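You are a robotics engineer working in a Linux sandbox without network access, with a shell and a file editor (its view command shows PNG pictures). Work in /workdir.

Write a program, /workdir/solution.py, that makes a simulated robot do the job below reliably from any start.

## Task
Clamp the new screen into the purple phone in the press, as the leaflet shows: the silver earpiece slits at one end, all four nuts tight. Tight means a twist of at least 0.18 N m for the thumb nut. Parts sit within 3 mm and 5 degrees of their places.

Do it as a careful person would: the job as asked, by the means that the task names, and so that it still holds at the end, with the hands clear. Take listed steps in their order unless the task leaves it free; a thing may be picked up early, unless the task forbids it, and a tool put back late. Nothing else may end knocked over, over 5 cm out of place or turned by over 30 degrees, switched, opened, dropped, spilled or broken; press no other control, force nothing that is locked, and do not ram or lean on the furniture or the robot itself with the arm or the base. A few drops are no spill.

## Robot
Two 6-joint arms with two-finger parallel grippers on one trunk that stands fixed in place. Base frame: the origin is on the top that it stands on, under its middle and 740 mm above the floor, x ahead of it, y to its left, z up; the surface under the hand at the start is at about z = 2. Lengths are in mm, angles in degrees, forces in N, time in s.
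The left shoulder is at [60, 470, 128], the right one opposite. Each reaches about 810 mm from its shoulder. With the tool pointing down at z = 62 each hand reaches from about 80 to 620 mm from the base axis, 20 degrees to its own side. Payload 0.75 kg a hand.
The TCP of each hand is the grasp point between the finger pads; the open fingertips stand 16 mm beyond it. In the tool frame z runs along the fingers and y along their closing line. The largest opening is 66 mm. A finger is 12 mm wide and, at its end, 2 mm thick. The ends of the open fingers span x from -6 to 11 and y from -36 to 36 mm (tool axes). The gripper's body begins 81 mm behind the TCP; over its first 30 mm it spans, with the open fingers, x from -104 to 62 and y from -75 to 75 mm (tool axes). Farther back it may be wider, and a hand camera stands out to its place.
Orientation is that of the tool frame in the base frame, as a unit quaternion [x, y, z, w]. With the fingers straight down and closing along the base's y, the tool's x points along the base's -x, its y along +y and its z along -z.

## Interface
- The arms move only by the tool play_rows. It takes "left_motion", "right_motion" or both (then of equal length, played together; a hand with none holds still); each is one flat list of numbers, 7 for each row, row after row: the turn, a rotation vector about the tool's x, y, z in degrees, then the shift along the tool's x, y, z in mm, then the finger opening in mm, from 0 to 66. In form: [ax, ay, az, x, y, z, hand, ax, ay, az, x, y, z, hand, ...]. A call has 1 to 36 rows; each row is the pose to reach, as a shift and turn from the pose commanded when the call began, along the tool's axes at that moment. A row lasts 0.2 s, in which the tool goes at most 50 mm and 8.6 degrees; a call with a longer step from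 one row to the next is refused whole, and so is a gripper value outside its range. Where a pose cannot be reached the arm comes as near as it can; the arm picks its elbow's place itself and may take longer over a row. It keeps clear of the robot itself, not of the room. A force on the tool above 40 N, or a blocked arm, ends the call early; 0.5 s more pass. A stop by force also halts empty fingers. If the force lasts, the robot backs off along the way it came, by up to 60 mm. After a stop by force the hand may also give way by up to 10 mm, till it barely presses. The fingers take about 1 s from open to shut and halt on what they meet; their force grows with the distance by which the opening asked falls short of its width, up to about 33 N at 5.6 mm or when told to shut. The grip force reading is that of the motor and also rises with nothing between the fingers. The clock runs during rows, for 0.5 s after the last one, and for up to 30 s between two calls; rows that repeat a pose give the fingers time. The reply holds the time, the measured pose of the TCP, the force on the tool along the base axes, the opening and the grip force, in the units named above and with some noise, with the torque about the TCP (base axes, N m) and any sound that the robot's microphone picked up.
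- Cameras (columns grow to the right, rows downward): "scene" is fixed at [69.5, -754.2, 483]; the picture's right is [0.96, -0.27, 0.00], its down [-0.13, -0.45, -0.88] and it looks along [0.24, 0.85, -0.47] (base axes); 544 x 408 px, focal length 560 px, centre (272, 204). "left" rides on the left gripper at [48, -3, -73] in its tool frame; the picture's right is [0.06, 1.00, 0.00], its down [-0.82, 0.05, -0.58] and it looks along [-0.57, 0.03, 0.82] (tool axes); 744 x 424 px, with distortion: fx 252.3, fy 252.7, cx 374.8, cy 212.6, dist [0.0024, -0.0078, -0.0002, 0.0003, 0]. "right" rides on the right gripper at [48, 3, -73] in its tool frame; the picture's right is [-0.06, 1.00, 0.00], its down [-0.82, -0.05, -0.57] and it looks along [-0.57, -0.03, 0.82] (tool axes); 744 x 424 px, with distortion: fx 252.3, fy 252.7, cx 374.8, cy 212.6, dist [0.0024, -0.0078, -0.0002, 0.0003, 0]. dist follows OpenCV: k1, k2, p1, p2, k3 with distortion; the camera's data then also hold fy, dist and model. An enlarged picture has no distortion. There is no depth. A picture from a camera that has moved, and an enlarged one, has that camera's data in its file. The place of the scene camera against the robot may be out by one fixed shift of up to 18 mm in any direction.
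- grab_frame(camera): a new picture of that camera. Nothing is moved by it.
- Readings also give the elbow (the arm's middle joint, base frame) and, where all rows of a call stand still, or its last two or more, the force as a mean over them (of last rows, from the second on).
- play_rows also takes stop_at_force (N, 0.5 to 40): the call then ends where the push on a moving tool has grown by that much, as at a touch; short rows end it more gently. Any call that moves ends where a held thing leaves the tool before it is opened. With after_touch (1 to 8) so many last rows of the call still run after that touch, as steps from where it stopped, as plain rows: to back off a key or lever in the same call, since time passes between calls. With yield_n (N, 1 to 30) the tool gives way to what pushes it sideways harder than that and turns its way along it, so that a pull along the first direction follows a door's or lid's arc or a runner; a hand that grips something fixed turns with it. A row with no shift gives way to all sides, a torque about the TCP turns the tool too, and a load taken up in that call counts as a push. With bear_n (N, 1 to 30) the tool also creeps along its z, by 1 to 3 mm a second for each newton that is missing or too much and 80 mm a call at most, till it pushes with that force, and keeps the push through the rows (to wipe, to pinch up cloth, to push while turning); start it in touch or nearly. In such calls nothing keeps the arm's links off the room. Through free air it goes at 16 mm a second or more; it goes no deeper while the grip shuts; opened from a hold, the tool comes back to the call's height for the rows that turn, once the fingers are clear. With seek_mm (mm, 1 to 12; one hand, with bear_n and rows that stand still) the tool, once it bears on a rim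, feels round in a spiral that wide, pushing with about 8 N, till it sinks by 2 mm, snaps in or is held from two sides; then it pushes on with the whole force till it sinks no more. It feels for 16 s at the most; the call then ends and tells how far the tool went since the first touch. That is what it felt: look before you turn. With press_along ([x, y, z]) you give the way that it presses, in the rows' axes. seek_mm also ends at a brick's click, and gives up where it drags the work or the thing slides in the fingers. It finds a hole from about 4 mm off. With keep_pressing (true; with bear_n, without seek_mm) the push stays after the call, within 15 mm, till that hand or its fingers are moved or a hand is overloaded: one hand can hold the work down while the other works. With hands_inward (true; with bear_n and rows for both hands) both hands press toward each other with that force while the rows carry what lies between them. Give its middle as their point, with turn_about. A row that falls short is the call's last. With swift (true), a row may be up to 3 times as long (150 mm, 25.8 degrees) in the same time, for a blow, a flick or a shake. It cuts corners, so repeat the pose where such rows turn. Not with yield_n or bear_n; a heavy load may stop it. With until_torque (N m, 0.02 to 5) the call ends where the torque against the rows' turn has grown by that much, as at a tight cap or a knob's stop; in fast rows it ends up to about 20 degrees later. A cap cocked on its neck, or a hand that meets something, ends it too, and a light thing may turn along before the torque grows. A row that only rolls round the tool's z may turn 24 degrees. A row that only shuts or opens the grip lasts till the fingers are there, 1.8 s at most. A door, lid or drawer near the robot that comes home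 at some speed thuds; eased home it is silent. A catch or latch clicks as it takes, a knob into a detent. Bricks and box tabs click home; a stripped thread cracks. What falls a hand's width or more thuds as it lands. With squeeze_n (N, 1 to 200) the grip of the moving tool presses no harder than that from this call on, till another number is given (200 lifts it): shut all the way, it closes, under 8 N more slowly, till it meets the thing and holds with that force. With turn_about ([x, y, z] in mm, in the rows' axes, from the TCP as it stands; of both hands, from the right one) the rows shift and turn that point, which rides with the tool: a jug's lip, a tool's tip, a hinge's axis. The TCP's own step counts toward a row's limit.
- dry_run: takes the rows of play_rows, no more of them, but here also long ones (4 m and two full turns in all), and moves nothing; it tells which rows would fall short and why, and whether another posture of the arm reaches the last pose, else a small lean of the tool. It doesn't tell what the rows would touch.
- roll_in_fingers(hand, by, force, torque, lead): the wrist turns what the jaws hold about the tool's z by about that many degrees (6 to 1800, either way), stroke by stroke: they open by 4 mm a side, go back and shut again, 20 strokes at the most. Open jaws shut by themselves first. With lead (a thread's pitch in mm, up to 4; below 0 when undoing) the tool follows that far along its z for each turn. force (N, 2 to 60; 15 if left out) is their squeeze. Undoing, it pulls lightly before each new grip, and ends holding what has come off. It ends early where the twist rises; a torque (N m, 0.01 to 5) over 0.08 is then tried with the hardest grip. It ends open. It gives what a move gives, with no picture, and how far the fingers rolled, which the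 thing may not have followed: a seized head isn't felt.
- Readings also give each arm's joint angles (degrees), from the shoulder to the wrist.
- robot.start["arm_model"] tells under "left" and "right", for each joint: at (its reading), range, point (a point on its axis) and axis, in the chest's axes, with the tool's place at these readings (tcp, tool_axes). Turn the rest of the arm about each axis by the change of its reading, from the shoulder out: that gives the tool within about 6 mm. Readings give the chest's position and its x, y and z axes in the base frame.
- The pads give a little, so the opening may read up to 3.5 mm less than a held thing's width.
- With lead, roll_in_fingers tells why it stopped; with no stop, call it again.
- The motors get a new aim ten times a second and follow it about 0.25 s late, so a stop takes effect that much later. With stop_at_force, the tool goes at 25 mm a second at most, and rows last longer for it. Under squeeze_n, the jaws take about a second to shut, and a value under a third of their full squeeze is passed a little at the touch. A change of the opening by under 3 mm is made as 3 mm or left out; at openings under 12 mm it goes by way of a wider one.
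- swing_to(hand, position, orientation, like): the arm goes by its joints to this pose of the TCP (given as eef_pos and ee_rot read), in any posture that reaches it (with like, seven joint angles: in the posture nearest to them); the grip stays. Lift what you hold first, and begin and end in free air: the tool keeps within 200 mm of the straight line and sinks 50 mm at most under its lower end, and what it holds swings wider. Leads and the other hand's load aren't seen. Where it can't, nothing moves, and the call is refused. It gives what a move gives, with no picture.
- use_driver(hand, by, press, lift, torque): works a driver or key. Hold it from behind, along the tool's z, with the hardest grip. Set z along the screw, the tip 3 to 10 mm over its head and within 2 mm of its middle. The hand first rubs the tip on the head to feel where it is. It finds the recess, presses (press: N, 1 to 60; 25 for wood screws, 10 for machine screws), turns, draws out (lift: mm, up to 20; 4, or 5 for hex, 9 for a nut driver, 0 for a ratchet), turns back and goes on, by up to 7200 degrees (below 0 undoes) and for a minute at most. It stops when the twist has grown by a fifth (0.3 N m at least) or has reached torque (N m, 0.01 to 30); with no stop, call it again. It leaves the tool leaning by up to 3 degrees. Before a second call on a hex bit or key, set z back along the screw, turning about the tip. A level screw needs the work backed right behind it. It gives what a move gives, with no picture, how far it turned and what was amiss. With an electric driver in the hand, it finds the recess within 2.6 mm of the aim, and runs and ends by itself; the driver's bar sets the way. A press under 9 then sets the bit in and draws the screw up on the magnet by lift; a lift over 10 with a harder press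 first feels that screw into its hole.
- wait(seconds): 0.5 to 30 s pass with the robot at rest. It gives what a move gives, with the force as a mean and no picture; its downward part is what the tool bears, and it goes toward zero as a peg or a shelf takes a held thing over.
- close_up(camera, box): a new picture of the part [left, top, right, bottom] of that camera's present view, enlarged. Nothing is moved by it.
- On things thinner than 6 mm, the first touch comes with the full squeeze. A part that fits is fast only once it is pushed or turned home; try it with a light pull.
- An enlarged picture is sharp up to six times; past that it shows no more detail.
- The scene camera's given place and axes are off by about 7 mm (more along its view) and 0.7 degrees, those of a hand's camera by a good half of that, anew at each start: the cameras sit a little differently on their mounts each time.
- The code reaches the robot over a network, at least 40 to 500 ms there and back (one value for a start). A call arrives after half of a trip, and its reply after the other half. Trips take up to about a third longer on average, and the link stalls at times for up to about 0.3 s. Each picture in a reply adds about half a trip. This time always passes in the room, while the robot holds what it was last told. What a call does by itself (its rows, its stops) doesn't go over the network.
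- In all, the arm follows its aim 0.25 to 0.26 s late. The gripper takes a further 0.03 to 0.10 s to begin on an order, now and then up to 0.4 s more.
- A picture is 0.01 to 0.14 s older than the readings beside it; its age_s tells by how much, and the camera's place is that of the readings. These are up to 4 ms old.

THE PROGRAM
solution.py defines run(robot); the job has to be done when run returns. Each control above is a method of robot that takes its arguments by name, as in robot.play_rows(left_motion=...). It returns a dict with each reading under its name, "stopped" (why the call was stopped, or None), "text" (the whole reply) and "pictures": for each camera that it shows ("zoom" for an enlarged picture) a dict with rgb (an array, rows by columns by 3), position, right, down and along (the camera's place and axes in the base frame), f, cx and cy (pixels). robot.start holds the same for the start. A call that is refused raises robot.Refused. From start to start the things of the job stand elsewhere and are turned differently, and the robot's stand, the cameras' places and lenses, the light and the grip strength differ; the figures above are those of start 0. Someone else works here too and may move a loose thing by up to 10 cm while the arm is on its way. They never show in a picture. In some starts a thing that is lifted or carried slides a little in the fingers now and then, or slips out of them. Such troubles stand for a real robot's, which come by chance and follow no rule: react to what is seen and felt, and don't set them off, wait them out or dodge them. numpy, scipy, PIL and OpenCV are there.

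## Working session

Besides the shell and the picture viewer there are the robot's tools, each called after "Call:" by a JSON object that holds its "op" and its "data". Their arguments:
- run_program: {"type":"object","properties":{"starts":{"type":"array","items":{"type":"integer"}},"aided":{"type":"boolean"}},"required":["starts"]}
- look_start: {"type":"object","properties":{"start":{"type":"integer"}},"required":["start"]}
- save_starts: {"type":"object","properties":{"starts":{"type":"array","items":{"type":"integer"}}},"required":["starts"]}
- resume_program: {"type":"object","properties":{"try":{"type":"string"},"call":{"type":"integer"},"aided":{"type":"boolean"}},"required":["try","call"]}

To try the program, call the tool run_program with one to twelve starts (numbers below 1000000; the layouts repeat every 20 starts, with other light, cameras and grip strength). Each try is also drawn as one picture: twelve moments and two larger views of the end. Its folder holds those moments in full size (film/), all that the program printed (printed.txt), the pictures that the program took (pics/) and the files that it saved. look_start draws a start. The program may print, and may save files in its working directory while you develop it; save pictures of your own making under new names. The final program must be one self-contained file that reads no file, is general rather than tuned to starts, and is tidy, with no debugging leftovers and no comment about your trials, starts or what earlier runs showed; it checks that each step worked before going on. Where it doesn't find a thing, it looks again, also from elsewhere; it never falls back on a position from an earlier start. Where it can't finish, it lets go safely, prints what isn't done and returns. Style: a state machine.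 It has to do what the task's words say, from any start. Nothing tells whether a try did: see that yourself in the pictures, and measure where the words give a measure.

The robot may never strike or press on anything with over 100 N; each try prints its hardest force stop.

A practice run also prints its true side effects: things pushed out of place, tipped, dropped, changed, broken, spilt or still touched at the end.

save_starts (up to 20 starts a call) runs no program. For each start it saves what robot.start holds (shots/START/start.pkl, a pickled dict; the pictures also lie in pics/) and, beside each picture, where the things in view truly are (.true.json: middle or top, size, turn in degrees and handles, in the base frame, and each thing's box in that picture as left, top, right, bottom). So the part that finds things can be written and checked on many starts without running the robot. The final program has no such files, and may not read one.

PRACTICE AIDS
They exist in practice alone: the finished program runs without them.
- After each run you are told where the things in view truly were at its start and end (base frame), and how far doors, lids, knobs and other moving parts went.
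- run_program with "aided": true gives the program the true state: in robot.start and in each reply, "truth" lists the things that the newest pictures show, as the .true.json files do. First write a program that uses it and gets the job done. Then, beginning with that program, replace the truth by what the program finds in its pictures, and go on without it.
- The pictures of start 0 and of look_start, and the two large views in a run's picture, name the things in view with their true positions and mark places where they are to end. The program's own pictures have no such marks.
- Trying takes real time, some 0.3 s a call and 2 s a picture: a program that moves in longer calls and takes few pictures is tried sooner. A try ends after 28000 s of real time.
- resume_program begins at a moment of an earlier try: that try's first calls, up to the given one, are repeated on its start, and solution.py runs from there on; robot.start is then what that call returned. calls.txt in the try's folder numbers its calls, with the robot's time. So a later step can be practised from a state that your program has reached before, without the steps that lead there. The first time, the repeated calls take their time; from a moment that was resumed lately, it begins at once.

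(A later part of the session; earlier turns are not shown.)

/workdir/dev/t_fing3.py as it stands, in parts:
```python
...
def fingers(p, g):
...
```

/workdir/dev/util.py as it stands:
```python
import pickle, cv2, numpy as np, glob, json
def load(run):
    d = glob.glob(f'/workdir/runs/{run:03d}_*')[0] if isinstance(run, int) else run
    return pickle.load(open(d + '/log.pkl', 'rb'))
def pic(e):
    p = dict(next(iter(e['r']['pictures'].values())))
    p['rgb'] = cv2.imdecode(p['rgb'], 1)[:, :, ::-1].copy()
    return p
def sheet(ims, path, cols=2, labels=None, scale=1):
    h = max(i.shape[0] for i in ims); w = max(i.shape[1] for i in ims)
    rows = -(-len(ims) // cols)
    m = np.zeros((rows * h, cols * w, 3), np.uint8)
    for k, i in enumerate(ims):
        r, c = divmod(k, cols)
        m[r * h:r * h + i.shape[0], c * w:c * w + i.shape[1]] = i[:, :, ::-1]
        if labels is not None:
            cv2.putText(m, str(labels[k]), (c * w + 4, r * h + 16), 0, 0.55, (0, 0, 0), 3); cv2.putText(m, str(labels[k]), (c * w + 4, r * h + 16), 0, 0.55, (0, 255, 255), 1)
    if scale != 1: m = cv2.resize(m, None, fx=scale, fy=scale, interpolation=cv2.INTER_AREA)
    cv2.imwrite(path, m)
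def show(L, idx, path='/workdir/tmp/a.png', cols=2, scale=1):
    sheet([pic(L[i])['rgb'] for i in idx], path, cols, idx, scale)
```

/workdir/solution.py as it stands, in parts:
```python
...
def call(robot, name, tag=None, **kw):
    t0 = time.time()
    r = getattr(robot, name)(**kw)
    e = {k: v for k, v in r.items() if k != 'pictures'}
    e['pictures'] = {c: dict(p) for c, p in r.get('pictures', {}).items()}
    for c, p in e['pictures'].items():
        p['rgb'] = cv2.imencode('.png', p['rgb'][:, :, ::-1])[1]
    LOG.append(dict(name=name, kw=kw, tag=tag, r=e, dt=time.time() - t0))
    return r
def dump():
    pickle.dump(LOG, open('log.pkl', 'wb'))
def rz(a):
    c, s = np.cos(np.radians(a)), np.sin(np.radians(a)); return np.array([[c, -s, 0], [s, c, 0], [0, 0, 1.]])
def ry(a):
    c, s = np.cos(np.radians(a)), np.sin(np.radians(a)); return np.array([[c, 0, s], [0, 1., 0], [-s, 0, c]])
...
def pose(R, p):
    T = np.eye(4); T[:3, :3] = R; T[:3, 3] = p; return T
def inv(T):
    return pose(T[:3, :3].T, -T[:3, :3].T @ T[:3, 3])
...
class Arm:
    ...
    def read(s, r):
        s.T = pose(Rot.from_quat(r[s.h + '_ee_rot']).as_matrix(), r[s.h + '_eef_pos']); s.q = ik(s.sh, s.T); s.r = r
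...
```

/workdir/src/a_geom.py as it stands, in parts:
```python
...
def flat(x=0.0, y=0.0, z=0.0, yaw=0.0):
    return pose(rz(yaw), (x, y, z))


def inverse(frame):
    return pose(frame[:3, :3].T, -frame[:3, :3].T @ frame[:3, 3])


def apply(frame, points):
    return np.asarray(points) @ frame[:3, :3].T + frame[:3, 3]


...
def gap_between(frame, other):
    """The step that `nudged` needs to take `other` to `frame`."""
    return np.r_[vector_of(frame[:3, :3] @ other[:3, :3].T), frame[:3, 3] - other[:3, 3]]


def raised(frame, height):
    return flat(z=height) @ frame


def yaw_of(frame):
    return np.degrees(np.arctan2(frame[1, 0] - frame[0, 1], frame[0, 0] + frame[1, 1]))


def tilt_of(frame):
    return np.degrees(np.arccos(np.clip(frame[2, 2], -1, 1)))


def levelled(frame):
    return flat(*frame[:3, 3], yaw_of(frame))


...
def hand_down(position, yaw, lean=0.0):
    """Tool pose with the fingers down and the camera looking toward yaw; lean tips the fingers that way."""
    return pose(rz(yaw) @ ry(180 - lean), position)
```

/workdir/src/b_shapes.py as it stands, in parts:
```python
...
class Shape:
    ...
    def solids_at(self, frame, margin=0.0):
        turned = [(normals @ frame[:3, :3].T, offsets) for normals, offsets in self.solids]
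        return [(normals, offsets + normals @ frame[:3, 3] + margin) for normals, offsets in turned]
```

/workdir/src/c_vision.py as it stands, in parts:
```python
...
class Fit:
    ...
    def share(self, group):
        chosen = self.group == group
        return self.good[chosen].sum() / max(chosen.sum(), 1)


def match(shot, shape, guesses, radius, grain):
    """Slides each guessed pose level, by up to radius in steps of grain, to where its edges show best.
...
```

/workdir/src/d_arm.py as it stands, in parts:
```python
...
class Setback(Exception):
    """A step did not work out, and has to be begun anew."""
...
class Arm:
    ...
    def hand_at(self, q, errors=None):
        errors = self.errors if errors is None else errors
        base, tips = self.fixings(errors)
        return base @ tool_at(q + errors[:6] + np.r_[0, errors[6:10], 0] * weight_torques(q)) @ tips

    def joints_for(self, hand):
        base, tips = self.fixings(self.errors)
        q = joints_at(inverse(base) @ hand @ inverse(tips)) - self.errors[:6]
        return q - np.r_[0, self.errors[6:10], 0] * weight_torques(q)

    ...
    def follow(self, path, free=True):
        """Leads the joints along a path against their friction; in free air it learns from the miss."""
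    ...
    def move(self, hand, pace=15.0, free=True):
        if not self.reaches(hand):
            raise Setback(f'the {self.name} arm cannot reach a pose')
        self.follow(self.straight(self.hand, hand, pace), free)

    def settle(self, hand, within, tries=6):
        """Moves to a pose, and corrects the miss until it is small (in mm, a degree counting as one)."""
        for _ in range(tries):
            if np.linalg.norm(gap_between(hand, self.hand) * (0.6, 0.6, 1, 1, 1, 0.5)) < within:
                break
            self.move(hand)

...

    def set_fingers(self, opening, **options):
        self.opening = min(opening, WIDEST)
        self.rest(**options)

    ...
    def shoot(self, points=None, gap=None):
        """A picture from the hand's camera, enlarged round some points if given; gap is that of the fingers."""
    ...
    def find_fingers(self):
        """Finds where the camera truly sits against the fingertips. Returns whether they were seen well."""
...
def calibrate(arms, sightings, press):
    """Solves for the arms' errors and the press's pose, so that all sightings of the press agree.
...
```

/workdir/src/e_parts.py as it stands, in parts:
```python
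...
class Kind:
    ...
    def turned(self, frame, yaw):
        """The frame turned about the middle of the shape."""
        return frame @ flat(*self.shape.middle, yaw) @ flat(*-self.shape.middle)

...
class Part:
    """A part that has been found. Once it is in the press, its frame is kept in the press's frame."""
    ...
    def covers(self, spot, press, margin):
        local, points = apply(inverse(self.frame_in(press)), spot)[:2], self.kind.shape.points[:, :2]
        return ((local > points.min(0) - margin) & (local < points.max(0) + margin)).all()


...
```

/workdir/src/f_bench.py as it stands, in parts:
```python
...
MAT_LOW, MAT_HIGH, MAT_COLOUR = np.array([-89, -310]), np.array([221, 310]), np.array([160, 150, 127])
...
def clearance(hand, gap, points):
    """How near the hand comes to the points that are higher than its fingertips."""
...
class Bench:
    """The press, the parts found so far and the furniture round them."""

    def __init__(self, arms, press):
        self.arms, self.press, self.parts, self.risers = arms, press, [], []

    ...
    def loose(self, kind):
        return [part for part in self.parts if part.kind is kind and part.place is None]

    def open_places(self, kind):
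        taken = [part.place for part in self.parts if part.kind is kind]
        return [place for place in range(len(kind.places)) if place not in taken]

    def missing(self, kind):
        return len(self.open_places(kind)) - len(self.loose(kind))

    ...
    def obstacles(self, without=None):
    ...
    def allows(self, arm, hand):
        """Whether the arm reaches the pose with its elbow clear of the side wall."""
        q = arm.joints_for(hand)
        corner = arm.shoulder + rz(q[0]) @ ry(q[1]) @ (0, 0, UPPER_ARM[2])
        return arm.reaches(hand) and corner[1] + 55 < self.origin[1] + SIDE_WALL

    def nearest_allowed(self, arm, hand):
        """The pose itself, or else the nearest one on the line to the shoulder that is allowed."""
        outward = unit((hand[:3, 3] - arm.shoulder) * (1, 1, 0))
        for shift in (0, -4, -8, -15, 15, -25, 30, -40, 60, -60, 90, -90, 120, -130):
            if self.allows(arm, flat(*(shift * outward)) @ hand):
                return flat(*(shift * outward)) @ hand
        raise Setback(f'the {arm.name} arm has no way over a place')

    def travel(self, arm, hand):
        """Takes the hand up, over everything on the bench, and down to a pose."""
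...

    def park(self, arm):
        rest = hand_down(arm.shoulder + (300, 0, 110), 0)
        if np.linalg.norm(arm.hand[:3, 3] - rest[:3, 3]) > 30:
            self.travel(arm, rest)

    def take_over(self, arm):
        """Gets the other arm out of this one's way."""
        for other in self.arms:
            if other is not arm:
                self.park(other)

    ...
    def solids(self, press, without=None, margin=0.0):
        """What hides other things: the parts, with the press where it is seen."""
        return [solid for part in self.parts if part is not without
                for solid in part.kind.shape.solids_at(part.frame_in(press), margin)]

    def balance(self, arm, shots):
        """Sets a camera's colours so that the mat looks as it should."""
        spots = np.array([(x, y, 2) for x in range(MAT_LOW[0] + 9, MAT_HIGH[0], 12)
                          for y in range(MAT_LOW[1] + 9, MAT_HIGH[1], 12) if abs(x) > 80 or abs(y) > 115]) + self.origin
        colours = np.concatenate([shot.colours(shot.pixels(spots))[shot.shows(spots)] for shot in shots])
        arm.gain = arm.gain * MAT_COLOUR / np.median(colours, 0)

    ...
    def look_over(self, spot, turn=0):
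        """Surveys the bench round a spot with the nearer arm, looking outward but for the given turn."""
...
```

```bash
cd /workdir/src; cat > g_plan.py <<'E'
# ---------------------------------------------------------------------------------------------
# Choosing the next move
# ---------------------------------------------------------------------------------------------

FINGER_ROOM = 12.0


class Carry:
    """One trip of a part: with which arm and grip, and to which place of the press or spot of the table.

    grip is the hand's pose in the part's frame; goal is the part's pose in the press's frame.
    """

    def __init__(self, cost, arm=None, part=None, grip=None, goal=None, place=None):
        self.cost, self.arm, self.part, self.grip, self.goal, self.place = cost, arm, part, grip, goal, place


class Planner:
    """Finds the easiest trip for one part, by way of a free spot where one grip will not do."""

    def __init__(self, bench, part):
        self.bench, self.part, self.kind = bench, part, part.kind
        self.obstacles, self.strains = bench.obstacles(without=part), {}

    def strain(self, arm, hand, rise):
        """How awkward it is to take the pose from so much higher; infinite where it cannot be done."""
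        key = (arm.name, rise, *np.round(hand[:3], 2).flat)
        if key not in self.strains:
            self.strains[key] = np.inf
            if self.bench.allows(arm, raised(hand, rise)) and self.bench.allows(arm, hand):
                room = clearance(hand, min(self.kind.width + FINGER_ROOM, WIDEST), self.obstacles)
                q = arm.joints_for(raised(hand, rise))
                if room > 0.5:
                    self.strains[key] = (1.5 * max(5 - room, 0) + 0.3 * max(38 - q[2], 0) + 0.3 * max(q[2] - 140, 0)
                                         + 0.4 * max(abs(q[5]) - 150, 0) + 0.005 * abs(q[5]))
        return self.strains[key]

    def carry(self, start, goals):
        """The easiest trip from a pose to one of the goals, each given as (place or None, pose in the press)."""
        best, press = Carry(np.inf), self.bench.press
        for arm, (grip, lean) in itertools.product(self.bench.arms, self.kind.grips):
            taking = 0.2 * lean + self.strain(arm, start @ grip, 15)
            for (place, goal), turn in itertools.product(goals, range(0, 360, self.kind.period)):
                if taking >= best.cost:
                    break
                if place is None or not (self.kind is NUT and lean):
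                    hand = press @ goal @ flat(yaw=turn) @ grip
                    looking_away = (hand[:2, 0] @ (press[:2, 3] - hand[:2, 3])) / 50 * (place is not None)
                    cost = taking + self.strain(arm, hand, self.kind.entry + 8) + 2 + looking_away
                    if cost < best.cost:
                        best = Carry(cost, arm, self.part, grip, goal @ flat(yaw=turn), place)
        return best

    def free_spots(self):
        """Level spots with room round them, those nearest to both arms first."""
        size, origin = self.kind.shape.radius, self.bench.origin
        low = self.obstacles[self.obstacles[:, 2] < 80, :2]
        spots = []
        for spot in itertools.product(range(-180, 200, 20), range(-280, 281, 20)):
            inside = min(*(spot - MAT_LOW), *(MAT_HIGH - spot))
            on_press = (np.abs(spot) < (75, 110)).all()
            on_part = any(part.covers(origin + (*spot, 0), self.bench.press, 0) for part in self.bench.parts)
            room = np.linalg.norm(low - origin[:2] - spot, axis=1).min()
            if abs(inside) > size + 3 and room > size + 14 and not on_press and not on_part and origin[0] + spot[0] > 70:
                spots.append(origin + (*spot, 2.0 * (inside > 0)))
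        return sorted(spots, key=lambda spot: max(np.linalg.norm(spot - arm.shoulder) for arm in self.bench.arms))

    def direct(self):
        return self.carry(levelled(self.part.frame), self.places())

    def places(self):
        return [(place, self.kind.places[place]) for place in self.bench.open_places(self.kind)]

    def by_way_of_table(self):
        best, tried = Carry(np.inf), 0
        for spot, yaw in itertools.product(self.free_spots(), range(0, self.kind.period, 30)):
            frame = self.kind.turned(flat(*(spot - self.kind.shape.middle * (1, 1, 0))), yaw)
            first = self.carry(levelled(self.part.frame), [(None, inverse(self.bench.press) @ frame)])
            if first.cost < best.cost:
                first.cost += self.carry(frame, self.places()).cost
                best = min(best, first, key=lambda carry: carry.cost)
            tried += np.isfinite(best.cost)
            if tried > 60:
                break
        return best


def next_carry(bench, kind):
    """The easiest trip that brings some part of a kind nearer to its place, or None."""
    planners = [Planner(bench, part) for part in bench.loose(kind)]
    best = min((planner.direct() for planner in planners), key=lambda carry: carry.cost)
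    for planner in planners:
        if best.cost > 16:
            detour = planner.by_way_of_table()
            detour.cost += 4
            best = min(best, detour, key=lambda carry: carry.cost)
    return best if np.isfinite(best.cost) else None
E
cat > h_job.py <<'E'
# ---------------------------------------------------------------------------------------------
# The job
# ---------------------------------------------------------------------------------------------

MOST_SETBACKS = 30

# Views of the press for an arm's calibration: bearing from the shoulder's side, distance, height.
PRESS_VIEWS = ((0, 150, 260), (0, 215, 140), (55, 150, 150), (125, 70, 150), (0, 60, 125), (-55, 140, 150), (-125, 70, 190))
SURVEY_SPOTS = ((-20, 240), (150, 240), (160, 60), (160, -90), (150, -230), (-20, -230), (-90, 0))


class Job:
    """The state machine. Each state is a method that returns the next one, or None at the end."""

    def __init__(self, robot):
        self.robot = robot
        self.arms = [Arm(robot, 'left'), Arm(robot, 'right')]
        self.bench = Bench(self.arms, flat(250, 60, PRESS_TOP))
        self.sightings, self.carry, self.holding = [], None, False
        self.calibrated, self.setbacks, self.searches = False, 0, 0

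    def run(self, state=None):
        state = state or self.prepare
        while state:
            try:
                state = state()
            except (Setback, self.robot.Refused) as trouble:
                print(f'Setback in {state.__name__}: {trouble}')
                self.setbacks += 1
                state = self.recover if self.setbacks < MOST_SETBACKS else None

    # Getting to know the bench

    def prepare(self):
        for arm in self.arms:
            rest = arm.joints_for(self.bench.resting_pose(arm))
            arm.follow(np.linspace(arm.q, rest, 12)[1:])
        for arm in self.arms:
            for opening in (40, 60, 24, 50):
                arm.set_fingers(opening)
                if arm.find_fingers():
                    break
            else:
                raise Setback(f'the {arm.name} camera does not show the fingers')
        return self.measure_arms

    def measure_arms(self):
        for arm in self.arms:
            self.bench.take_over(arm)
            arm.opening, overviews = WIDEST, []
            for bearing, distance, height in PRESS_VIEWS:
                found = sum(sighting[0] is arm for sighting in self.sightings)
                self.view_press(arm, bearing, distance, height if found else 260)
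                self.sight_press(arm, 3 * found + 1 if self.sightings else 0)
                if height > 180:
                    overviews.append(arm.shoot())
            if sum(sighting[0] is arm for sighting in self.sightings) < 5:
                raise Setback(f'the {arm.name} camera has not seen the press often enough')
            self.bench.balance(arm, overviews)
        self.calibrated = True
        return self.survey

    def view_press(self, arm, bearing, distance, height):
        centre = self.bench.origin
        toward = np.degrees(np.arctan2(*(centre - arm.shoulder)[1::-1])) + bearing * arm.side
        lean = np.clip(np.degrees(np.arctan2(distance + 40, height + 70)) - 20, -15, 25)
        hand = hand_down(centre + rz(toward) @ (-distance, 0, height), toward, lean)
        self.bench.travel(arm, self.bench.nearest_allowed(arm, hand))

    def sight_press(self, arm, sureness):
        """Looks for the press, the more widely the less sure its place is, and improves the calibration."""
        radius, turn, rise = (160, 12, 24) if sureness == 0 else (60, 12, 24) if sureness == 1 else (30, 4, 12)
        press = self.bench.press
        shot = arm.shoot(apply(press, list(itertools.product((-70 - radius, 70 + radius), (-100 - radius, 100 + radius), (0,)))))
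        guesses = [press @ flat(z=z, yaw=yaw) for z in range(-rise, rise + 1, 12) for yaw in range(-turn, turn + 1, 4)]
        for _, guess in match(shot, PRESS, guesses, radius, 3)[:10]:
            fit = Fit([shot], PRESS, guess, (4, 4, 4, 20, 20, 20), reaches=(10, 6, 4, 2))
            if fit.quality > 0.75 and fit.count > 70 and fit.share('line') > 0.5:
                doubt = np.linalg.inv(fit.information + 1e-6 * np.eye(6)) + np.diag([0.04] * 3 + [0.2] * 3) ** 2
                weights = np.linalg.cholesky(np.linalg.inv(doubt)).T
                self.sightings.append((arm, arm.q, inverse(shot.camera) @ fit.frame, weights))
                self.bench.press = calibrate(self.arms, self.sightings, press)
                return

    def survey(self):
        for spot in SURVEY_SPOTS:
            if any(self.bench.missing(kind) > 0 for kind in LEAFLET_ORDER):
                self.bench.look_over(self.bench.origin + (*spot, 0), (0, 70, -70)[self.searches % 3])
        self.searches += 1
        return self.choose

    # One trip of a part

    def choose(self):
        kind = next((kind for kind in LEAFLET_ORDER if self.bench.open_places(kind)), None)
        if kind is None:
            return self.finish
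        if not self.bench.loose(kind):
            if self.searches > 6:
                print(f'Not done: no {kind.name} was found.')
                return self.finish
            return self.survey
        self.carry = next_carry(self.bench, kind)
        if self.carry is None:
            print(f'Not done: no way to bring the {kind.name} to its place.')
            return self.finish
        return self.approach

    def approach(self):
        arm, part, kind = self.carry.arm, self.carry.part, self.carry.part.kind
        self.bench.take_over(arm)
        arm.opening = min(kind.width + FINGER_ROOM, WIDEST)
        over_top = kind.shape.points[:, 2].max() - kind.tips
        self.bench.travel(arm, self.bench.nearest_allowed(arm, raised(self.taking_pose(), over_top + 40)))
        for radius, turn, height in ((14, 12, over_top + 5), (4, 3, 0)):
            shot = arm.shoot(kind.box(part.frame, radius + 4))
            shot.solids = PRESS.solids_at(self.bench.press) + self.bench.solids(self.bench.press, without=part)
            fit = locate(shot, kind, part.frame, radius, turn)
            if fit.quality < 0.55:
                self.bench.parts.remove(part)
                self.bench.look_over(part.frame[:3, 3])
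                return self.choose
            part.frame = fit.frame
            arm.move(raised(self.taking_pose(), height), pace=8, free=height > 0)
        return self.grasp

    def taking_pose(self):
        return levelled(self.carry.part.frame) @ self.carry.grip

    def grasp(self):
        arm, kind = self.carry.arm, self.carry.part.kind
        arm.settle(self.taking_pose(), 0.6, tries=3)
        if arm.hand[2, 3] > self.taking_pose()[2, 3] + 2:
            raise Setback(f'the fingers did not get down beside the {kind.name}')
        arm.set_fingers(0, squeeze_n=kind.squeeze)
        if not kind.width - 5 < arm.width < kind.width + 2.5:
            raise Setback(f'the fingers did not close on the {kind.name}')
        self.holding = True
        arm.move(self.bench.nearest_allowed(arm, raised(arm.hand, 20)), pace=6)
        return self.bring

    def bring(self):
        arm, kind = self.carry.arm, self.carry.part.kind
        hand = self.bench.press @ self.carry.goal @ self.carry.grip
        self.bench.travel(arm, self.bench.nearest_allowed(arm, raised(hand, kind.entry + 25)))
        return self.align

    def see_grip(self):
        """Finds anew how the part lies in the fingers. Returns the part's pose."""
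        arm, kind = self.carry.arm, self.carry.part.kind
        expected = inverse(self.carry.grip)
        shot = arm.shoot(kind.box(arm.hand @ expected, 6), gap=kind.width)
        fit = locate(shot, kind, arm.hand @ expected, 5, 0, (2, 2, 2, 2, 2, 2))
        if fit.quality < 0.5:
            raise Setback(f'the {kind.name} is not seen in the fingers')
        self.carry.grip = inverse(fit.frame) @ arm.hand
        return fit.frame

    def see_press(self, arm, hiding=(), gap=None):
        """The press's pose as this arm's camera sees it from here."""
        shot = arm.shoot(gap=gap)
        shot.solids = self.bench.solids(self.bench.press, without=self.carry.part, margin=1) + list(hiding)
        fit = Fit([shot], PRESS, self.bench.press, (0.4, 0.4, 0.4, 2, 2, 2))
        if fit.quality < 0.5:
            raise Setback('the press is not seen where it stood')
        return fit.frame

    def align(self):
        arm, kind = self.carry.arm, self.carry.part.kind
        for height in (kind.entry + 8, kind.entry + 3):
            held = self.see_grip()
            press = self.see_press(arm, kind.shape.solids_at(held, 1.5), kind.width)
            self.target = press @ self.carry.goal @ self.carry.grip
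            arm.settle(raised(self.target, height), 0.8 if height > kind.entry + 4 else 0.45)
        return self.insert

    def insert(self):
        arm, kind = self.carry.arm, self.carry.part.kind
        arm.move(raised(self.target, max(kind.entry - 4, 0)), pace=3, free=False)
        if kind.entry > 4:
            arm.move(self.target, pace=4, free=False)
        return self.release

    def release(self):
        arm, part, kind = self.carry.arm, self.carry.part, self.carry.part.kind
        arm.set_fingers(kind.width + 8)
        self.holding = False
        part.frame = arm.hand @ inverse(self.carry.grip)
        arm.move(self.bench.nearest_allowed(arm, raised(arm.hand, kind.shape.points[:, 2].max() + 15)), pace=8)
        return self.inspect

    def inspect(self):
        arm, part, kind = self.carry.arm, self.carry.part, self.carry.part.kind
        shot = arm.shoot(kind.box(part.frame, 10))
        fit = locate(shot, kind, part.frame, 6, 6)
        part.frame = fit.frame
        if self.carry.place is not None:
            press = self.see_press(arm, kind.shape.solids_at(fit.frame, 1))
            part.frame, part.place = inverse(press) @ fit.frame, self.carry.place
            print(kind.name, 'is in', gap_between(part.frame, self.carry.goal).round(2))
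        return self.choose

    def recover(self):
        return None

    def finish(self):
        for arm in self.arms:
            self.bench.park(arm)


def run(robot):
    Job(robot).run()
E
python3 - <<'E'
s=open('/workdir/src/f_bench.py').read()
s=s.replace('''    def park(self, arm):
        rest = hand_down(arm.shoulder + (300, 0, 110), 0)
        if np.linalg.norm(arm.hand[:3, 3] - rest[:3, 3]) > 30:
            self.travel(arm, rest)
''','''    def resting_pose(self, arm):
        return hand_down(arm.shoulder + (300, 0, 110), 0)

    def park(self, arm):
        if np.linalg.norm(gap_between(arm.hand, self.resting_pose(arm))[3:]) > 50:
            self.travel(arm, self.resting_pose(arm))
''')
open('/workdir/src/f_bench.py','w').write(s)
E
cd ../dev; sed -i 's/\[a-g\]_/[a-z]_/' lib.py
cat > wrap.py <<'E'

# ======================================================================= DEV WRAPPER
import pickle, io, time, base64, zlib, traceback, sys
np.set_printoptions(precision=2, suppress=True, linewidth=220)
class Dev:
    calls = 0; log = []; lines = []; shots = []; robot = None; t = 0; cps = {}; truth = {}; job = None
def note(*a): Dev.lines.append(f'[{Dev.calls} {Dev.t:.0f}] ' + ' '.join(str(x) for x in a))
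_print = print
def print(*a): note('PRINT', *a); _print(f'[{Dev.calls}]', *a)
class Proxy:
    def __init__(s, robot): s._r = robot; s.start = robot.start; s.Refused = robot.Refused
    def __getattr__(s, name):
        f = getattr(s._r, name)
        def g(**kw):
            try: r = f(**kw)
            except s.Refused as e: note('REFUSED', name, e); raise
            Dev.calls += 1; Dev.t = r.get('t', Dev.t) or Dev.t
            odd = {k: v for k, v in r.items() if not k.startswith(('left_', 'right_', 'chest', 'text', 'pictures', 'truth')) and k != 't' and v is not None}
            if odd: note('ODD', name, odd)
            Dev.log.append((Dev.calls, name, kw, {k: v for k, v in r.items() if k not in ('pictures',)}))
            return r
        return g
def shape_name(shape): return next((k.name for k in LEAFLET_ORDER if k.shape is shape), 'press' if shape is PRESS else 'other')
class Pk(pickle.Pickler):
    def persistent_id(s, o):
        if isinstance(o, Proxy): return 'robot'
        if isinstance(o, Kind): return 'kind:' + o.name
        if isinstance(o, type) and o.__module__ == Job.__module__: return 'class:' + o.__name__
class Up(pickle.Unpickler):
    def persistent_load(s, p):
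        return Dev.robot if p == 'robot' else globals()[p[6:]] if p.startswith('class:') else next(k for k in LEAFLET_ORDER if k.name == p[5:])
def freeze(o):
    b = io.BytesIO(); Pk(b).dump(o); return b.getvalue()
def patch(cls, name, after=None, before=None):
    f = getattr(cls, name)
    def g(self, *a, **k):
        st = before(self, *a, **k) if before else None
        r = f(self, *a, **k)
        if after: after(self, r, st, *a, **k)
        return r
    g.__name__ = name; setattr(cls, name, g)
def _shot(arm, shot, st, *a, **k):
    shot.rec = dict(call=Dev.calls, arm=arm.name, gain=arm.gain.copy(), camera=shot.camera, hand=arm.hand, q=arm.q, mask=cv2.imencode('.png', shot.masked)[1], fits=[]); Dev.shots.append(shot.rec)
def _fit(fit, r, st, shots, shape, guess, spread, *a, **k):
    for s in shots:
        if hasattr(s, 'rec'): s.rec['camera'] = s.camera; s.rec['solids'] = s.solids; s.rec['fits'].append((shape_name(shape), fit.frame, fit.quality, fit.count, guess, spread))
    if shape is PRESS: note('  press', f'q{fit.quality:.2f} n{fit.count}', gap_between(fit.frame, Dev.job.bench.press), 'sd', fit.spread)
_locate = locate
def locate(shot, kind, guess, *a, **k):
    fit = _locate(shot, kind, guess, *a, **k); note('  locate', kind.name, f'q{fit.quality:.2f} n{fit.count}', fit.frame[:3, 3], 'gap', gap_between(fit.frame, guess), f'tilt {tilt_of(fit.frame):.1f}'); return fit
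def _follow(arm, r, q0, path, *a, **k):
    last = Dev.log[-1][3]
    note('  move', arm.name[0], len(path), 'to', arm.hand[:3, 3].round(1), 'dq', (path[-1] - q0).round(1), 'miss', gap_between(arm.hand, arm.hand_at(path[-1])), 'F', last[arm.name + '_force'], 'w', arm.width)
    Dev.log[-1][3]['follow'] = dict(arm=arm.name, q0=q0, path=np.array(path), q=arm.q, bias=arm.bias.copy(), friction=arm.friction.copy(), a=a, k=k)
patch(Arm, 'shoot', _shot); patch(Fit, '__init__', _fit); patch(Arm, 'follow', _follow, lambda arm, *a, **k: arm.q.copy())
patch(Arm, 'set_fingers', lambda arm, r, st, *a, **k: note('  fingers', a, k, 'w', arm.width, 'grip', Dev.log[-1][3][arm.name + '_grasp_force']))
def _state(name):
    def before(job):
        c = job.carry
        note('STATE', name, *((c.part.kind.name, c.arm.name, 'place', c.place, f'cost {c.cost:.1f}', 'lean', round(180 - tilt_of(c.grip)), 'hand yaw', round(yaw_of(job.bench.press @ c.goal @ c.grip @ pose(ry(180), (0, 0, 0))))) if name == 'approach' else ()))
        Dev.cps[(Dev.calls, name)] = freeze(job)
        if STOP_AT and STOP_AT(job, name): raise KeyboardInterrupt
    patch(Job, name, None, before)
STOP_AT = None; RESUME = None; EXPERIMENT = None
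#SETTINGS
import inspect as _i
for _n in 'prepare measure_arms survey choose approach grasp bring align insert release inspect recover finish start_nut run_down tighten put_down review'.split():
    if hasattr(Job, _n): _state(_n)
def run(robot):
    Dev.robot = Proxy(robot); t0 = time.time()
    try:
        if RESUME:
            Dev.calls, name, blob = RESUME; Dev.job = job = Up(io.BytesIO(zlib.decompress(base64.b64decode(blob)))).load()
            EXPERIMENT(job) if EXPERIMENT else job.run(getattr(job, name))
        else:
            Dev.job = job = Job(Dev.robot); job.run()
    except KeyboardInterrupt: pass
    except Exception: print(traceback.format_exc())
    finally:
        Dev.cps[(Dev.calls, 'end')] = freeze(Dev.job)
        _print('calls', Dev.calls, 'sim', round(Dev.t), 'real', round(time.time() - t0), 'cpu', round(time.process_time()))
        open('notes.txt', 'w').write('\n'.join(Dev.lines) + '\n')
        pickle.dump(dict(log=Dev.log, shots=Dev.shots, cps=Dev.cps), open('dev.pkl', 'wb'))
E
cat > /workdir/build.py <<'E'
"""build.py [final] | [resume RUN CALL STATE] [set 'python code'] [exp file]"""
import sys, glob, pickle, base64, zlib
src = '\n\n'.join(open(f).read().rstrip('\n') + '\n' for f in sorted(glob.glob('/workdir/src/*.py')))
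a = sys.argv[1:]
if a[:1] != ['final']:
    settings = ''
    while a:
        if a[0] == 'resume':
            d = glob.glob(f'/workdir/runs/{a[1]}*')[0]; cps = pickle.load(open(d + '/dev.pkl', 'rb'))['cps']
            key = next(k for k in cps if k[0] == int(a[2]) and (k[1] == a[3] or not any(j == (int(a[2]), a[3]) for j in cps)))
            settings += f'RESUME = ({key[0]}, {a[3]!r}, {base64.b64encode(zlib.compress(cps[key]))!r})\n'; print(d, key); a = a[4:]
        elif a[0] == 'set': settings += a[1] + '\n'; a = a[2:]
        elif a[0] == 'exp': settings += open(a[1]).read() + '\n'; a = a[2:]
    src += open('/workdir/dev/wrap.py').read().replace('#SETTINGS', settings)
compile(src, 'solution.py', 'exec'); open('/workdir/solution.py', 'w').write(src); print(len(src.splitlines()), 'lines')
E
cd /workdir; python3 build.py set "STOP_AT = lambda job, name: name == 'choose' and len(job.bench.open_places(STOP)) == 3"; head -20 runs/007_start0/calls.txt; ls runs/007_start0/pics | head
```

```text
1354 lines
1 1.9 s swing_to
2 3.4 s swing_to
3 6.2 s play_rows
4 7.0 s play_rows
5 7.1 s grab_frame
6 9.3 s play_rows
7 10.1 s play_rows
8 10.2 s grab_frame
9 12.1 s play_rows
10 12.9 s play_rows
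11 13.0 s grab_frame
12 14.5 s play_rows
13 15.3 s play_rows
14 15.4 s grab_frame
15 17.0 s play_rows
16 17.8 s play_rows
17 17.9 s grab_frame
18 20.0 s play_rows
19 20.8 s play_rows
20 20.9 s grab_frame
000_left.json
000_left.png
000_right.json
000_right.png
000_scene.json
000_scene.png
006_left.json
006_left.png
009_left.json
009_left.png
```

```bash
cd /workdir/dev; cat > t_plan.py <<'E'
from lib import *
import time
def truth(s):
    th=[]
    for c in ('scene','left','right'):
        for t in json.load(open(f'../shots/{s}/pics/000_{c}.true.json'))['things']:
            if not any(t['name']==u['name'] and t['centre']==u['centre'] for u in th): th.append(t)
    return th
K={'corner stop':STOP,'base pad':BASE_PAD,'glued phone body':PHONE,'new screen':SCREEN,'top pad':TOP_PAD,'pressure plate':PLATE,'nylon spacer':SPACER,'thumb nut':NUT}
class R: pass
def setup(s):
    rob=R(); rob.start=pickle.load(open(f'../shots/{s}/start.pkl','rb')); th=truth(s); d={t['name']:t for t in th}
    C=np.array([round((d['new screen']['centre'][0]-120)/50)*50, round((d['new screen']['centre'][1]+42)/50)*50+30])
    B=Bench([Arm(rob,'left'),Arm(rob,'right')],flat(*C,18))
    for t in th:
        k=K[t['name']]; F=flat(*t['centre'][:2],t['foot_top_z'][0],t['yaw']+(90 if k is STOP else 0))@flat(*-k.shape.middle[:2]); B.parts.append(Part(k,F))
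    return B
if __name__=='__main__':
  for s in map(int,sys.argv[1:]):
    B=setup(s); out=[]; t0=time.time()
    for k in LEAFLET_ORDER:
        out.append('|')
        while B.loose(k):
            c=next_carry(B,k)
            if c is None: out.append('FAIL'+str([p.frame[:2,3].round() for p in B.loose(k)])); B.parts=[p for p in B.parts if p not in B.loose(k)]; break
            lean=round(180-tilt_of(c.grip))
            out.append(f"{c.arm.name[0]}{c.cost:.0f}"+(f"/{lean}" if lean else '')+('' if c.place is not None else f"S({c.goal[0,3]:.0f},{c.goal[1,3]:.0f})"))
            c.part.place=c.place; c.part.frame=c.goal if c.place is not None else B.press@c.goal
    print(s,B.origin[:2],' '.join(out),round(time.time()-t0),flush=True)
E
(python3 t_plan.py 0 1 2 3 4 5 6 7 8 9 > ../tmp/p1.txt 2>&1 &  python3 t_plan.py 10 11 12 13 14 15 16 17 18 19 > ../tmp/p2.txt 2>&1; wait); cat ../tmp/p1.txt ../tmp/p2.txt
```

```text
0 [250.  30.] | l1 l1 l4 l25/20S(-122,-69) r9/20 | l5/4 | l2 | FAIL[array([369., -32.])] | r2 | r2 | r1 l1 r1 l3/4 | r8 r11/20S(140,0) l1 r11/20S(20,-140) r1 68
1 [200.  30.] | l1 l1 l4 l11/10S(-42,-131) r2 | l5/4 | l2 | FAIL[array([315., -41.])] | r2 | r2 | l1 l1 l2 r4/10 | r1 r5 l8 9
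2 [250.  30.] | l1 l1 l4 l7 | l5/4 | l2 | FAIL[array([370., -42.])] | r2 | r2 | l1 l1 l2 | r1 l1 r1 r10/10S(140,20) l1 30
3 [250. 130.] | l1 l2/4 l5/4 l6/10 | l5/4 | l3 | FAIL[array([374.,  51.])] | r13/20S(-160,40) l2 | l7/20 | l1 l1 l2 l3/4 | l1 l11/10S(100,-160) l1 r10/10S(80,-140) l1 51
4 [200.  80.] | r1 l1 l5 l8/4 | l5/4 | l2 | FAIL[array([320.,   8.])] | r8/10 | r3/4 | l1 l2 l2 l6/20 | r1 r1 l8 8
5 [250.  30.] | l1 l2 l4 l4 | l5/4 | l2 | FAIL[array([370., -45.])] | r2 | r2 | l1 l1 l2 l2 | r1 l1 r1 6
6 [250.  80.] | l1 l2 l9/10 l14/20S(-118,9) r2 | l5/4 | l3 | FAIL[array([370.,  -2.])] | r3/4 | l4/4 | l1 l1 r1 l2 | r1 l8 r11/20S(40,-140) l1 39
7 [200. 130.] | l1 l1 l4 FAIL[array([108., 357.])] | l5/4 | l8 | FAIL[array([320.,  58.])] | r6/10 | l2 | l1 l2 r2/4 l4/4 | l1 l2 r10/10S(140,-120) l1 34
8 [250.  30.] | l1 l1 l4 l18/20S(-122,31) r8/10 | l5/4 | l2 | FAIL[array([370., -42.])] | r2 | r2 | l1 l1 l2 l5 | l9/10S(140,-20) l1 r10/10S(20,-140) r1 r10/10S(20,-140) r1 87
9 [250.  30.] | l1 l1 l4 l4 | l5/4 | l2 | FAIL[array([369., -42.])] | r2 | r2 | l1 l1 l2 l4/10 | r1 r1 l4 7
10 [200.  80.] | r1 l1 l3 l6/10 | l5/4 | l2 | FAIL[array([320.,   8.])] | r2 | r3/4 | l1 r1 l2 l4/4 | r1 l1 r10/10S(120,-100) r1 31
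11 [250. 130.] | l1 l1 l3/4 l7 | l5/4 | l3 | FAIL[array([370.,  58.])] | r13/10S(-160,20) l3 | l6/10 | l1 l1 l1 l2 | l1 l9 r7S(80,-140) l1 35
12 [200.  30.] | l1 l1 l4 l7/4 | l5/4 | l2 | FAIL[array([320., -42.])] | r2 | r2 | l1 l1 l3/4 l4/10 | r1 r4 l9/10S(140,-60) l1 29
13 [200.  30.] | l1 l1 l4 l4 | l5/4 | l2 | FAIL[array([320., -42.])] | r2 | r2 | l1 l1 l2 l3/4 | r2 l6 r10/10S(140,-20) r1 29
14 [250. 130.] | l1 l2 l4 l10/20 | l5/4 | l2 | FAIL[array([370.,  58.])] | r9S(120,-160) l3/4 | l7/20 | l1 l1 l3/4 l5/10 | l1 l8 r11/20S(80,-140) l1 29
15 [200.  80.] | l1 l2 l9/10 FAIL[array([101.,  -5.])] | l5/4 | l2 | FAIL[array([320.,   8.])] | r2 | r3/4 | l1 l2 l4/10 l8/20 | l1 r1 l8 7
16 [300.  30.] | l1 l1 l3/4 l4 | l5/4 | l2 | FAIL[array([415., -37.])] | r3/4 | r2 | l1 l1 l1 l6/20 | r1 l9/10S(-140,-120) l1 r9/10S(-60,-140) r1 55
17 [300.  80.] | l1 l1 l2 l5/4 | l5/4 | l2 | FAIL[array([420.,   8.])] | r4/10 | l4/10 | l1 l1 l1 l2 | l5 l11/10S(0,-140) r1 r9/10S(-20,-140) l1 73
18 [250. 130.] | l1 l2/4 l3/4 l8/4 | l5/4 | l3 | FAIL[array([374.,  54.])] | r13/20S(-160,40) l2 | l2 | l1 l2 l4/10 l5/10 | l1 l1 r12/20S(80,-140) l1 33
19 [200.  30.] | l1 l2/4 l4 l6/10 | l5/4 | l2 | FAIL[array([320., -42.])] | r4/4 | r2 | l1 l1 l4/10 l6/20 | r1 l8 r8 8
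```

Call:
{"op": "run_program", "data": {"starts": [0,3,13]}}

```text
start 0: the program ran to its end; ended at 186 s after 109 calls; force stops 0; side effects: none; picture: runs/008_start0/film.png
truly, at the start (base frame, mm): corner stop middle [361.0, 214.0, 8.0], turned -88.0 degrees; corner stop middle [437.0, 104.0, 8.0], turned 122.0 degrees; corner stop middle [480.0, 288.0, 7.0], turned -128.0 degrees; corner stop middle [276.0, 224.0, 8.0], turned 40.0 degrees; base pad middle [365.0, 111.0, 12.0], turned -88.0 degrees; glued phone body middle [344.0, 328.0, 6.0], turned -96.0 degrees; new screen middle [369.0, -32.0, 10.0], turned -88.0 degrees; top pad middle [419.0, -248.0, 6.0], turned 160.0 degrees; pressure plate middle [175.0, -229.0, 20.0], turned -68.0 degrees; nylon spacer middle [444.0, 154.0, 7.0], turned 106.0 degrees; nylon spacer middle [221.0, 287.0, 7.0], turned -163.0 degrees; nylon spacer middle [244.0, -113.0, 7.0], turned -107.0 degrees; nylon spacer middle [321.0, -198.0, 7.0], turned -167.0 degrees; thumb nut middle [457.0, 49.0, 9.0], turned -97.0 degrees; thumb nut middle [460.0, -8.0, 9.0], turned -85.0 degrees; thumb nut middle [448.0, -65.0, 9.0], turned -121.0 degrees
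truly, at the end (base frame, mm): corner stop middle [361.0, 214.0, 8.0], turned -88.0 degrees; corner stop middle [437.0, 104.0, 8.0], turned 122.0 degrees; corner stop middle [480.0, 288.0, 7.0], turned -128.0 degrees; corner stop middle [281.0, 94.0, 24.0], turned 0.0 degrees; base pad middle [365.0, 111.0, 12.0], turned -88.0 degrees; glued phone body middle [344.0, 328.0, 6.0], turned -96.0 degrees; new screen middle [369.0, -32.0, 10.0], turned -88.0 degrees; top pad middle [419.0, -248.0, 6.0], turned 160.0 degrees; pressure plate middle [175.0, -229.0, 20.0], turned -68.0 degrees; nylon spacer middle [444.0, 154.0, 7.0], turned 106.0 degrees; nylon spacer middle [221.0, 287.0, 7.0], turned -163.0 degrees; nylon spacer middle [244.0, -113.0, 7.0], turned -107.0 degrees; nylon spacer middle [321.0, -198.0, 7.0], turned -167.0 degrees; thumb nut middle [457.0, 49.0, 9.0], turned -97.0 degrees; thumb nut middle [460.0, -8.0, 9.0], turned -85.0 degrees; thumb nut middle [448.0, -65.0, 9.0], turned -121.0 degrees
[109] corner stop is in [ 0.01 -0.06 -0.03  0.35 -0.33  0.03]
calls 109 sim 185 real 264 cpu 11

start 3: the program ran to its end; ended at 82 s after 32 calls; force stops 0; side effects: none; picture: runs/008_start3/film.png
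truly, at the start (base frame, mm): corner stop middle [328.0, 293.0, 8.0], turned 89.0 degrees; corner stop middle [190.0, 284.0, 8.0], turned -52.0 degrees; corner stop middle [229.0, 447.0, 7.0], turned 94.0 degrees; corner stop middle [206.0, 363.0, 8.0], turned 140.0 degrees; base pad middle [370.0, 202.0, 12.0], turned -90.0 degrees; glued phone body middle [428.0, 436.0, 6.0], turned 100.0 degrees; new screen middle [374.0, 51.0, 10.0], turned -89.0 degrees; top pad middle [430.0, -185.0, 6.0], turned 143.0 degrees; pressure plate middle [241.0, -147.0, 20.0], turned -13.0 degrees; nylon spacer middle [254.0, 392.0, 7.0], turned 173.0 degrees; nylon spacer middle [431.0, 205.0, 7.0], turned 163.0 degrees; nylon spacer middle [260.0, 322.0, 7.0], turned -76.0 degrees; nylon spacer middle [286.0, 263.0, 7.0], turned 3.0 degrees; thumb nut middle [461.0, 86.0, 9.0], turned -92.0 degrees; thumb nut middle [324.0, -42.0, 9.0], turned -87.0 degrees; thumb nut middle [454.0, -17.0, 9.0], turned -84.0 degrees
truly, at the end (base frame, mm): corner stop middle [328.0, 293.0, 8.0], turned 89.0 degrees; corner stop middle [190.0, 284.0, 8.0], turned -52.0 degrees; corner stop middle [229.0, 447.0, 7.0], turned 94.0 degrees; corner stop middle [206.0, 363.0, 8.0], turned 140.0 degrees; base pad middle [370.0, 202.0, 12.0], turned -90.0 degrees; glued phone body middle [428.0, 436.0, 6.0], turned 100.0 degrees; new screen middle [374.0, 51.0, 10.0], turned -89.0 degrees; top pad middle [430.0, -185.0, 6.0], turned 143.0 degrees; pressure plate middle [241.0, -147.0, 20.0], turned -13.0 degrees; nylon spacer middle [254.0, 392.0, 7.0], turned 173.0 degrees; nylon spacer middle [431.0, 205.0, 7.0], turned 163.0 degrees; nylon spacer middle [260.0, 322.0, 7.0], turned -76.0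 degrees; nylon spacer middle [286.0, 263.0, 7.0], turned 3.0 degrees; thumb nut middle [461.0, 86.0, 9.0], turned -92.0 degrees; thumb nut middle [324.0, -42.0, 9.0], turned -87.0 degrees; thumb nut middle [454.0, -17.0, 9.0], turned -84.0 degrees
[32] Setback in measure_arms: the right arm has no way over a place
calls 32 sim 82 real 101 cpu 3

start 13: the program ran to its end; ended at 203 s after 109 calls; force stops 0; side effects: none; picture: runs/008_start13/film.png
truly, at the start (base frame, mm): corner stop middle [116.0, 246.0, 8.0], turned 136.0 degrees; corner stop middle [176.0, 168.0, 8.0], turned -76.0 degrees; corner stop middle [106.0, 183.0, 7.0], turned 129.0 degrees; corner stop middle [208.0, 231.0, 8.0], turned 151.0 degrees; base pad middle [321.0, 106.0, 12.0], turned -81.0 degrees; glued phone body middle [335.0, 236.0, 6.0], turned -5.0 degrees; new screen middle [320.0, -42.0, 10.0], turned -90.0 degrees; top pad middle [283.0, -227.0, 6.0], turned -101.0 degrees; pressure plate middle [121.0, -244.0, 20.0], turned 2.0 degrees; nylon spacer middle [397.0, 153.0, 7.0], turned -129.0 degrees; nylon spacer middle [311.0, 350.0, 5.0], turned 176.0 degrees; nylon spacer middle [244.0, 279.0, 7.0], turned -82.0 degrees; nylon spacer middle [387.0, 109.0, 7.0], turned -77.0 degrees; thumb nut middle [395.0, -12.0, 9.0], turned 81.0 degrees; thumb nut middle [407.0, -97.0, 9.0], turned 178.0 degrees; thumb nut middle [395.0, -166.0, 9.0], turned -134.0 degrees
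truly, at the end (base frame, mm): corner stop middle [116.0, 246.0, 8.0], turned 136.0 degrees; corner stop middle [176.0, 168.0, 8.0], turned -76.0 degrees; corner stop middle [106.0, 183.0, 7.0], turned 129.0 degrees; corner stop middle [169.0, 95.0, 24.0], turned 90.0 degrees; base pad middle [321.0, 106.0, 12.0], turned -81.0 degrees; glued phone body middle [335.0, 236.0, 6.0], turned -5.0 degrees; new screen middle [320.0, -42.0, 10.0], turned -90.0 degrees; top pad middle [283.0, -227.0, 6.0], turned -101.0 degrees; pressure plate middle [121.0, -244.0, 20.0], turned 2.0 degrees; nylon spacer middle [397.0, 153.0, 7.0], turned -129.0 degrees; nylon spacer middle [244.0, 279.0, 7.0], turned -82.0 degrees; nylon spacer middle [387.0, 109.0, 7.0], turned -77.0 degrees; thumb nut middle [395.0, -12.0, 9.0], turned 81.0 degrees; thumb nut middle [407.0, -97.0, 9.0], turned 178.0 degrees; thumb nut middle [395.0, -166.0, 9.0], turned -134.0 degrees; thumb nut middle [410.0, -231.0, 9.0], turned 149.0 degrees
[109] corner stop is in [-0.02 -0.23  0.09  0.43  0.2   0.01]
calls 109 sim 202 real 287 cpu 10
```

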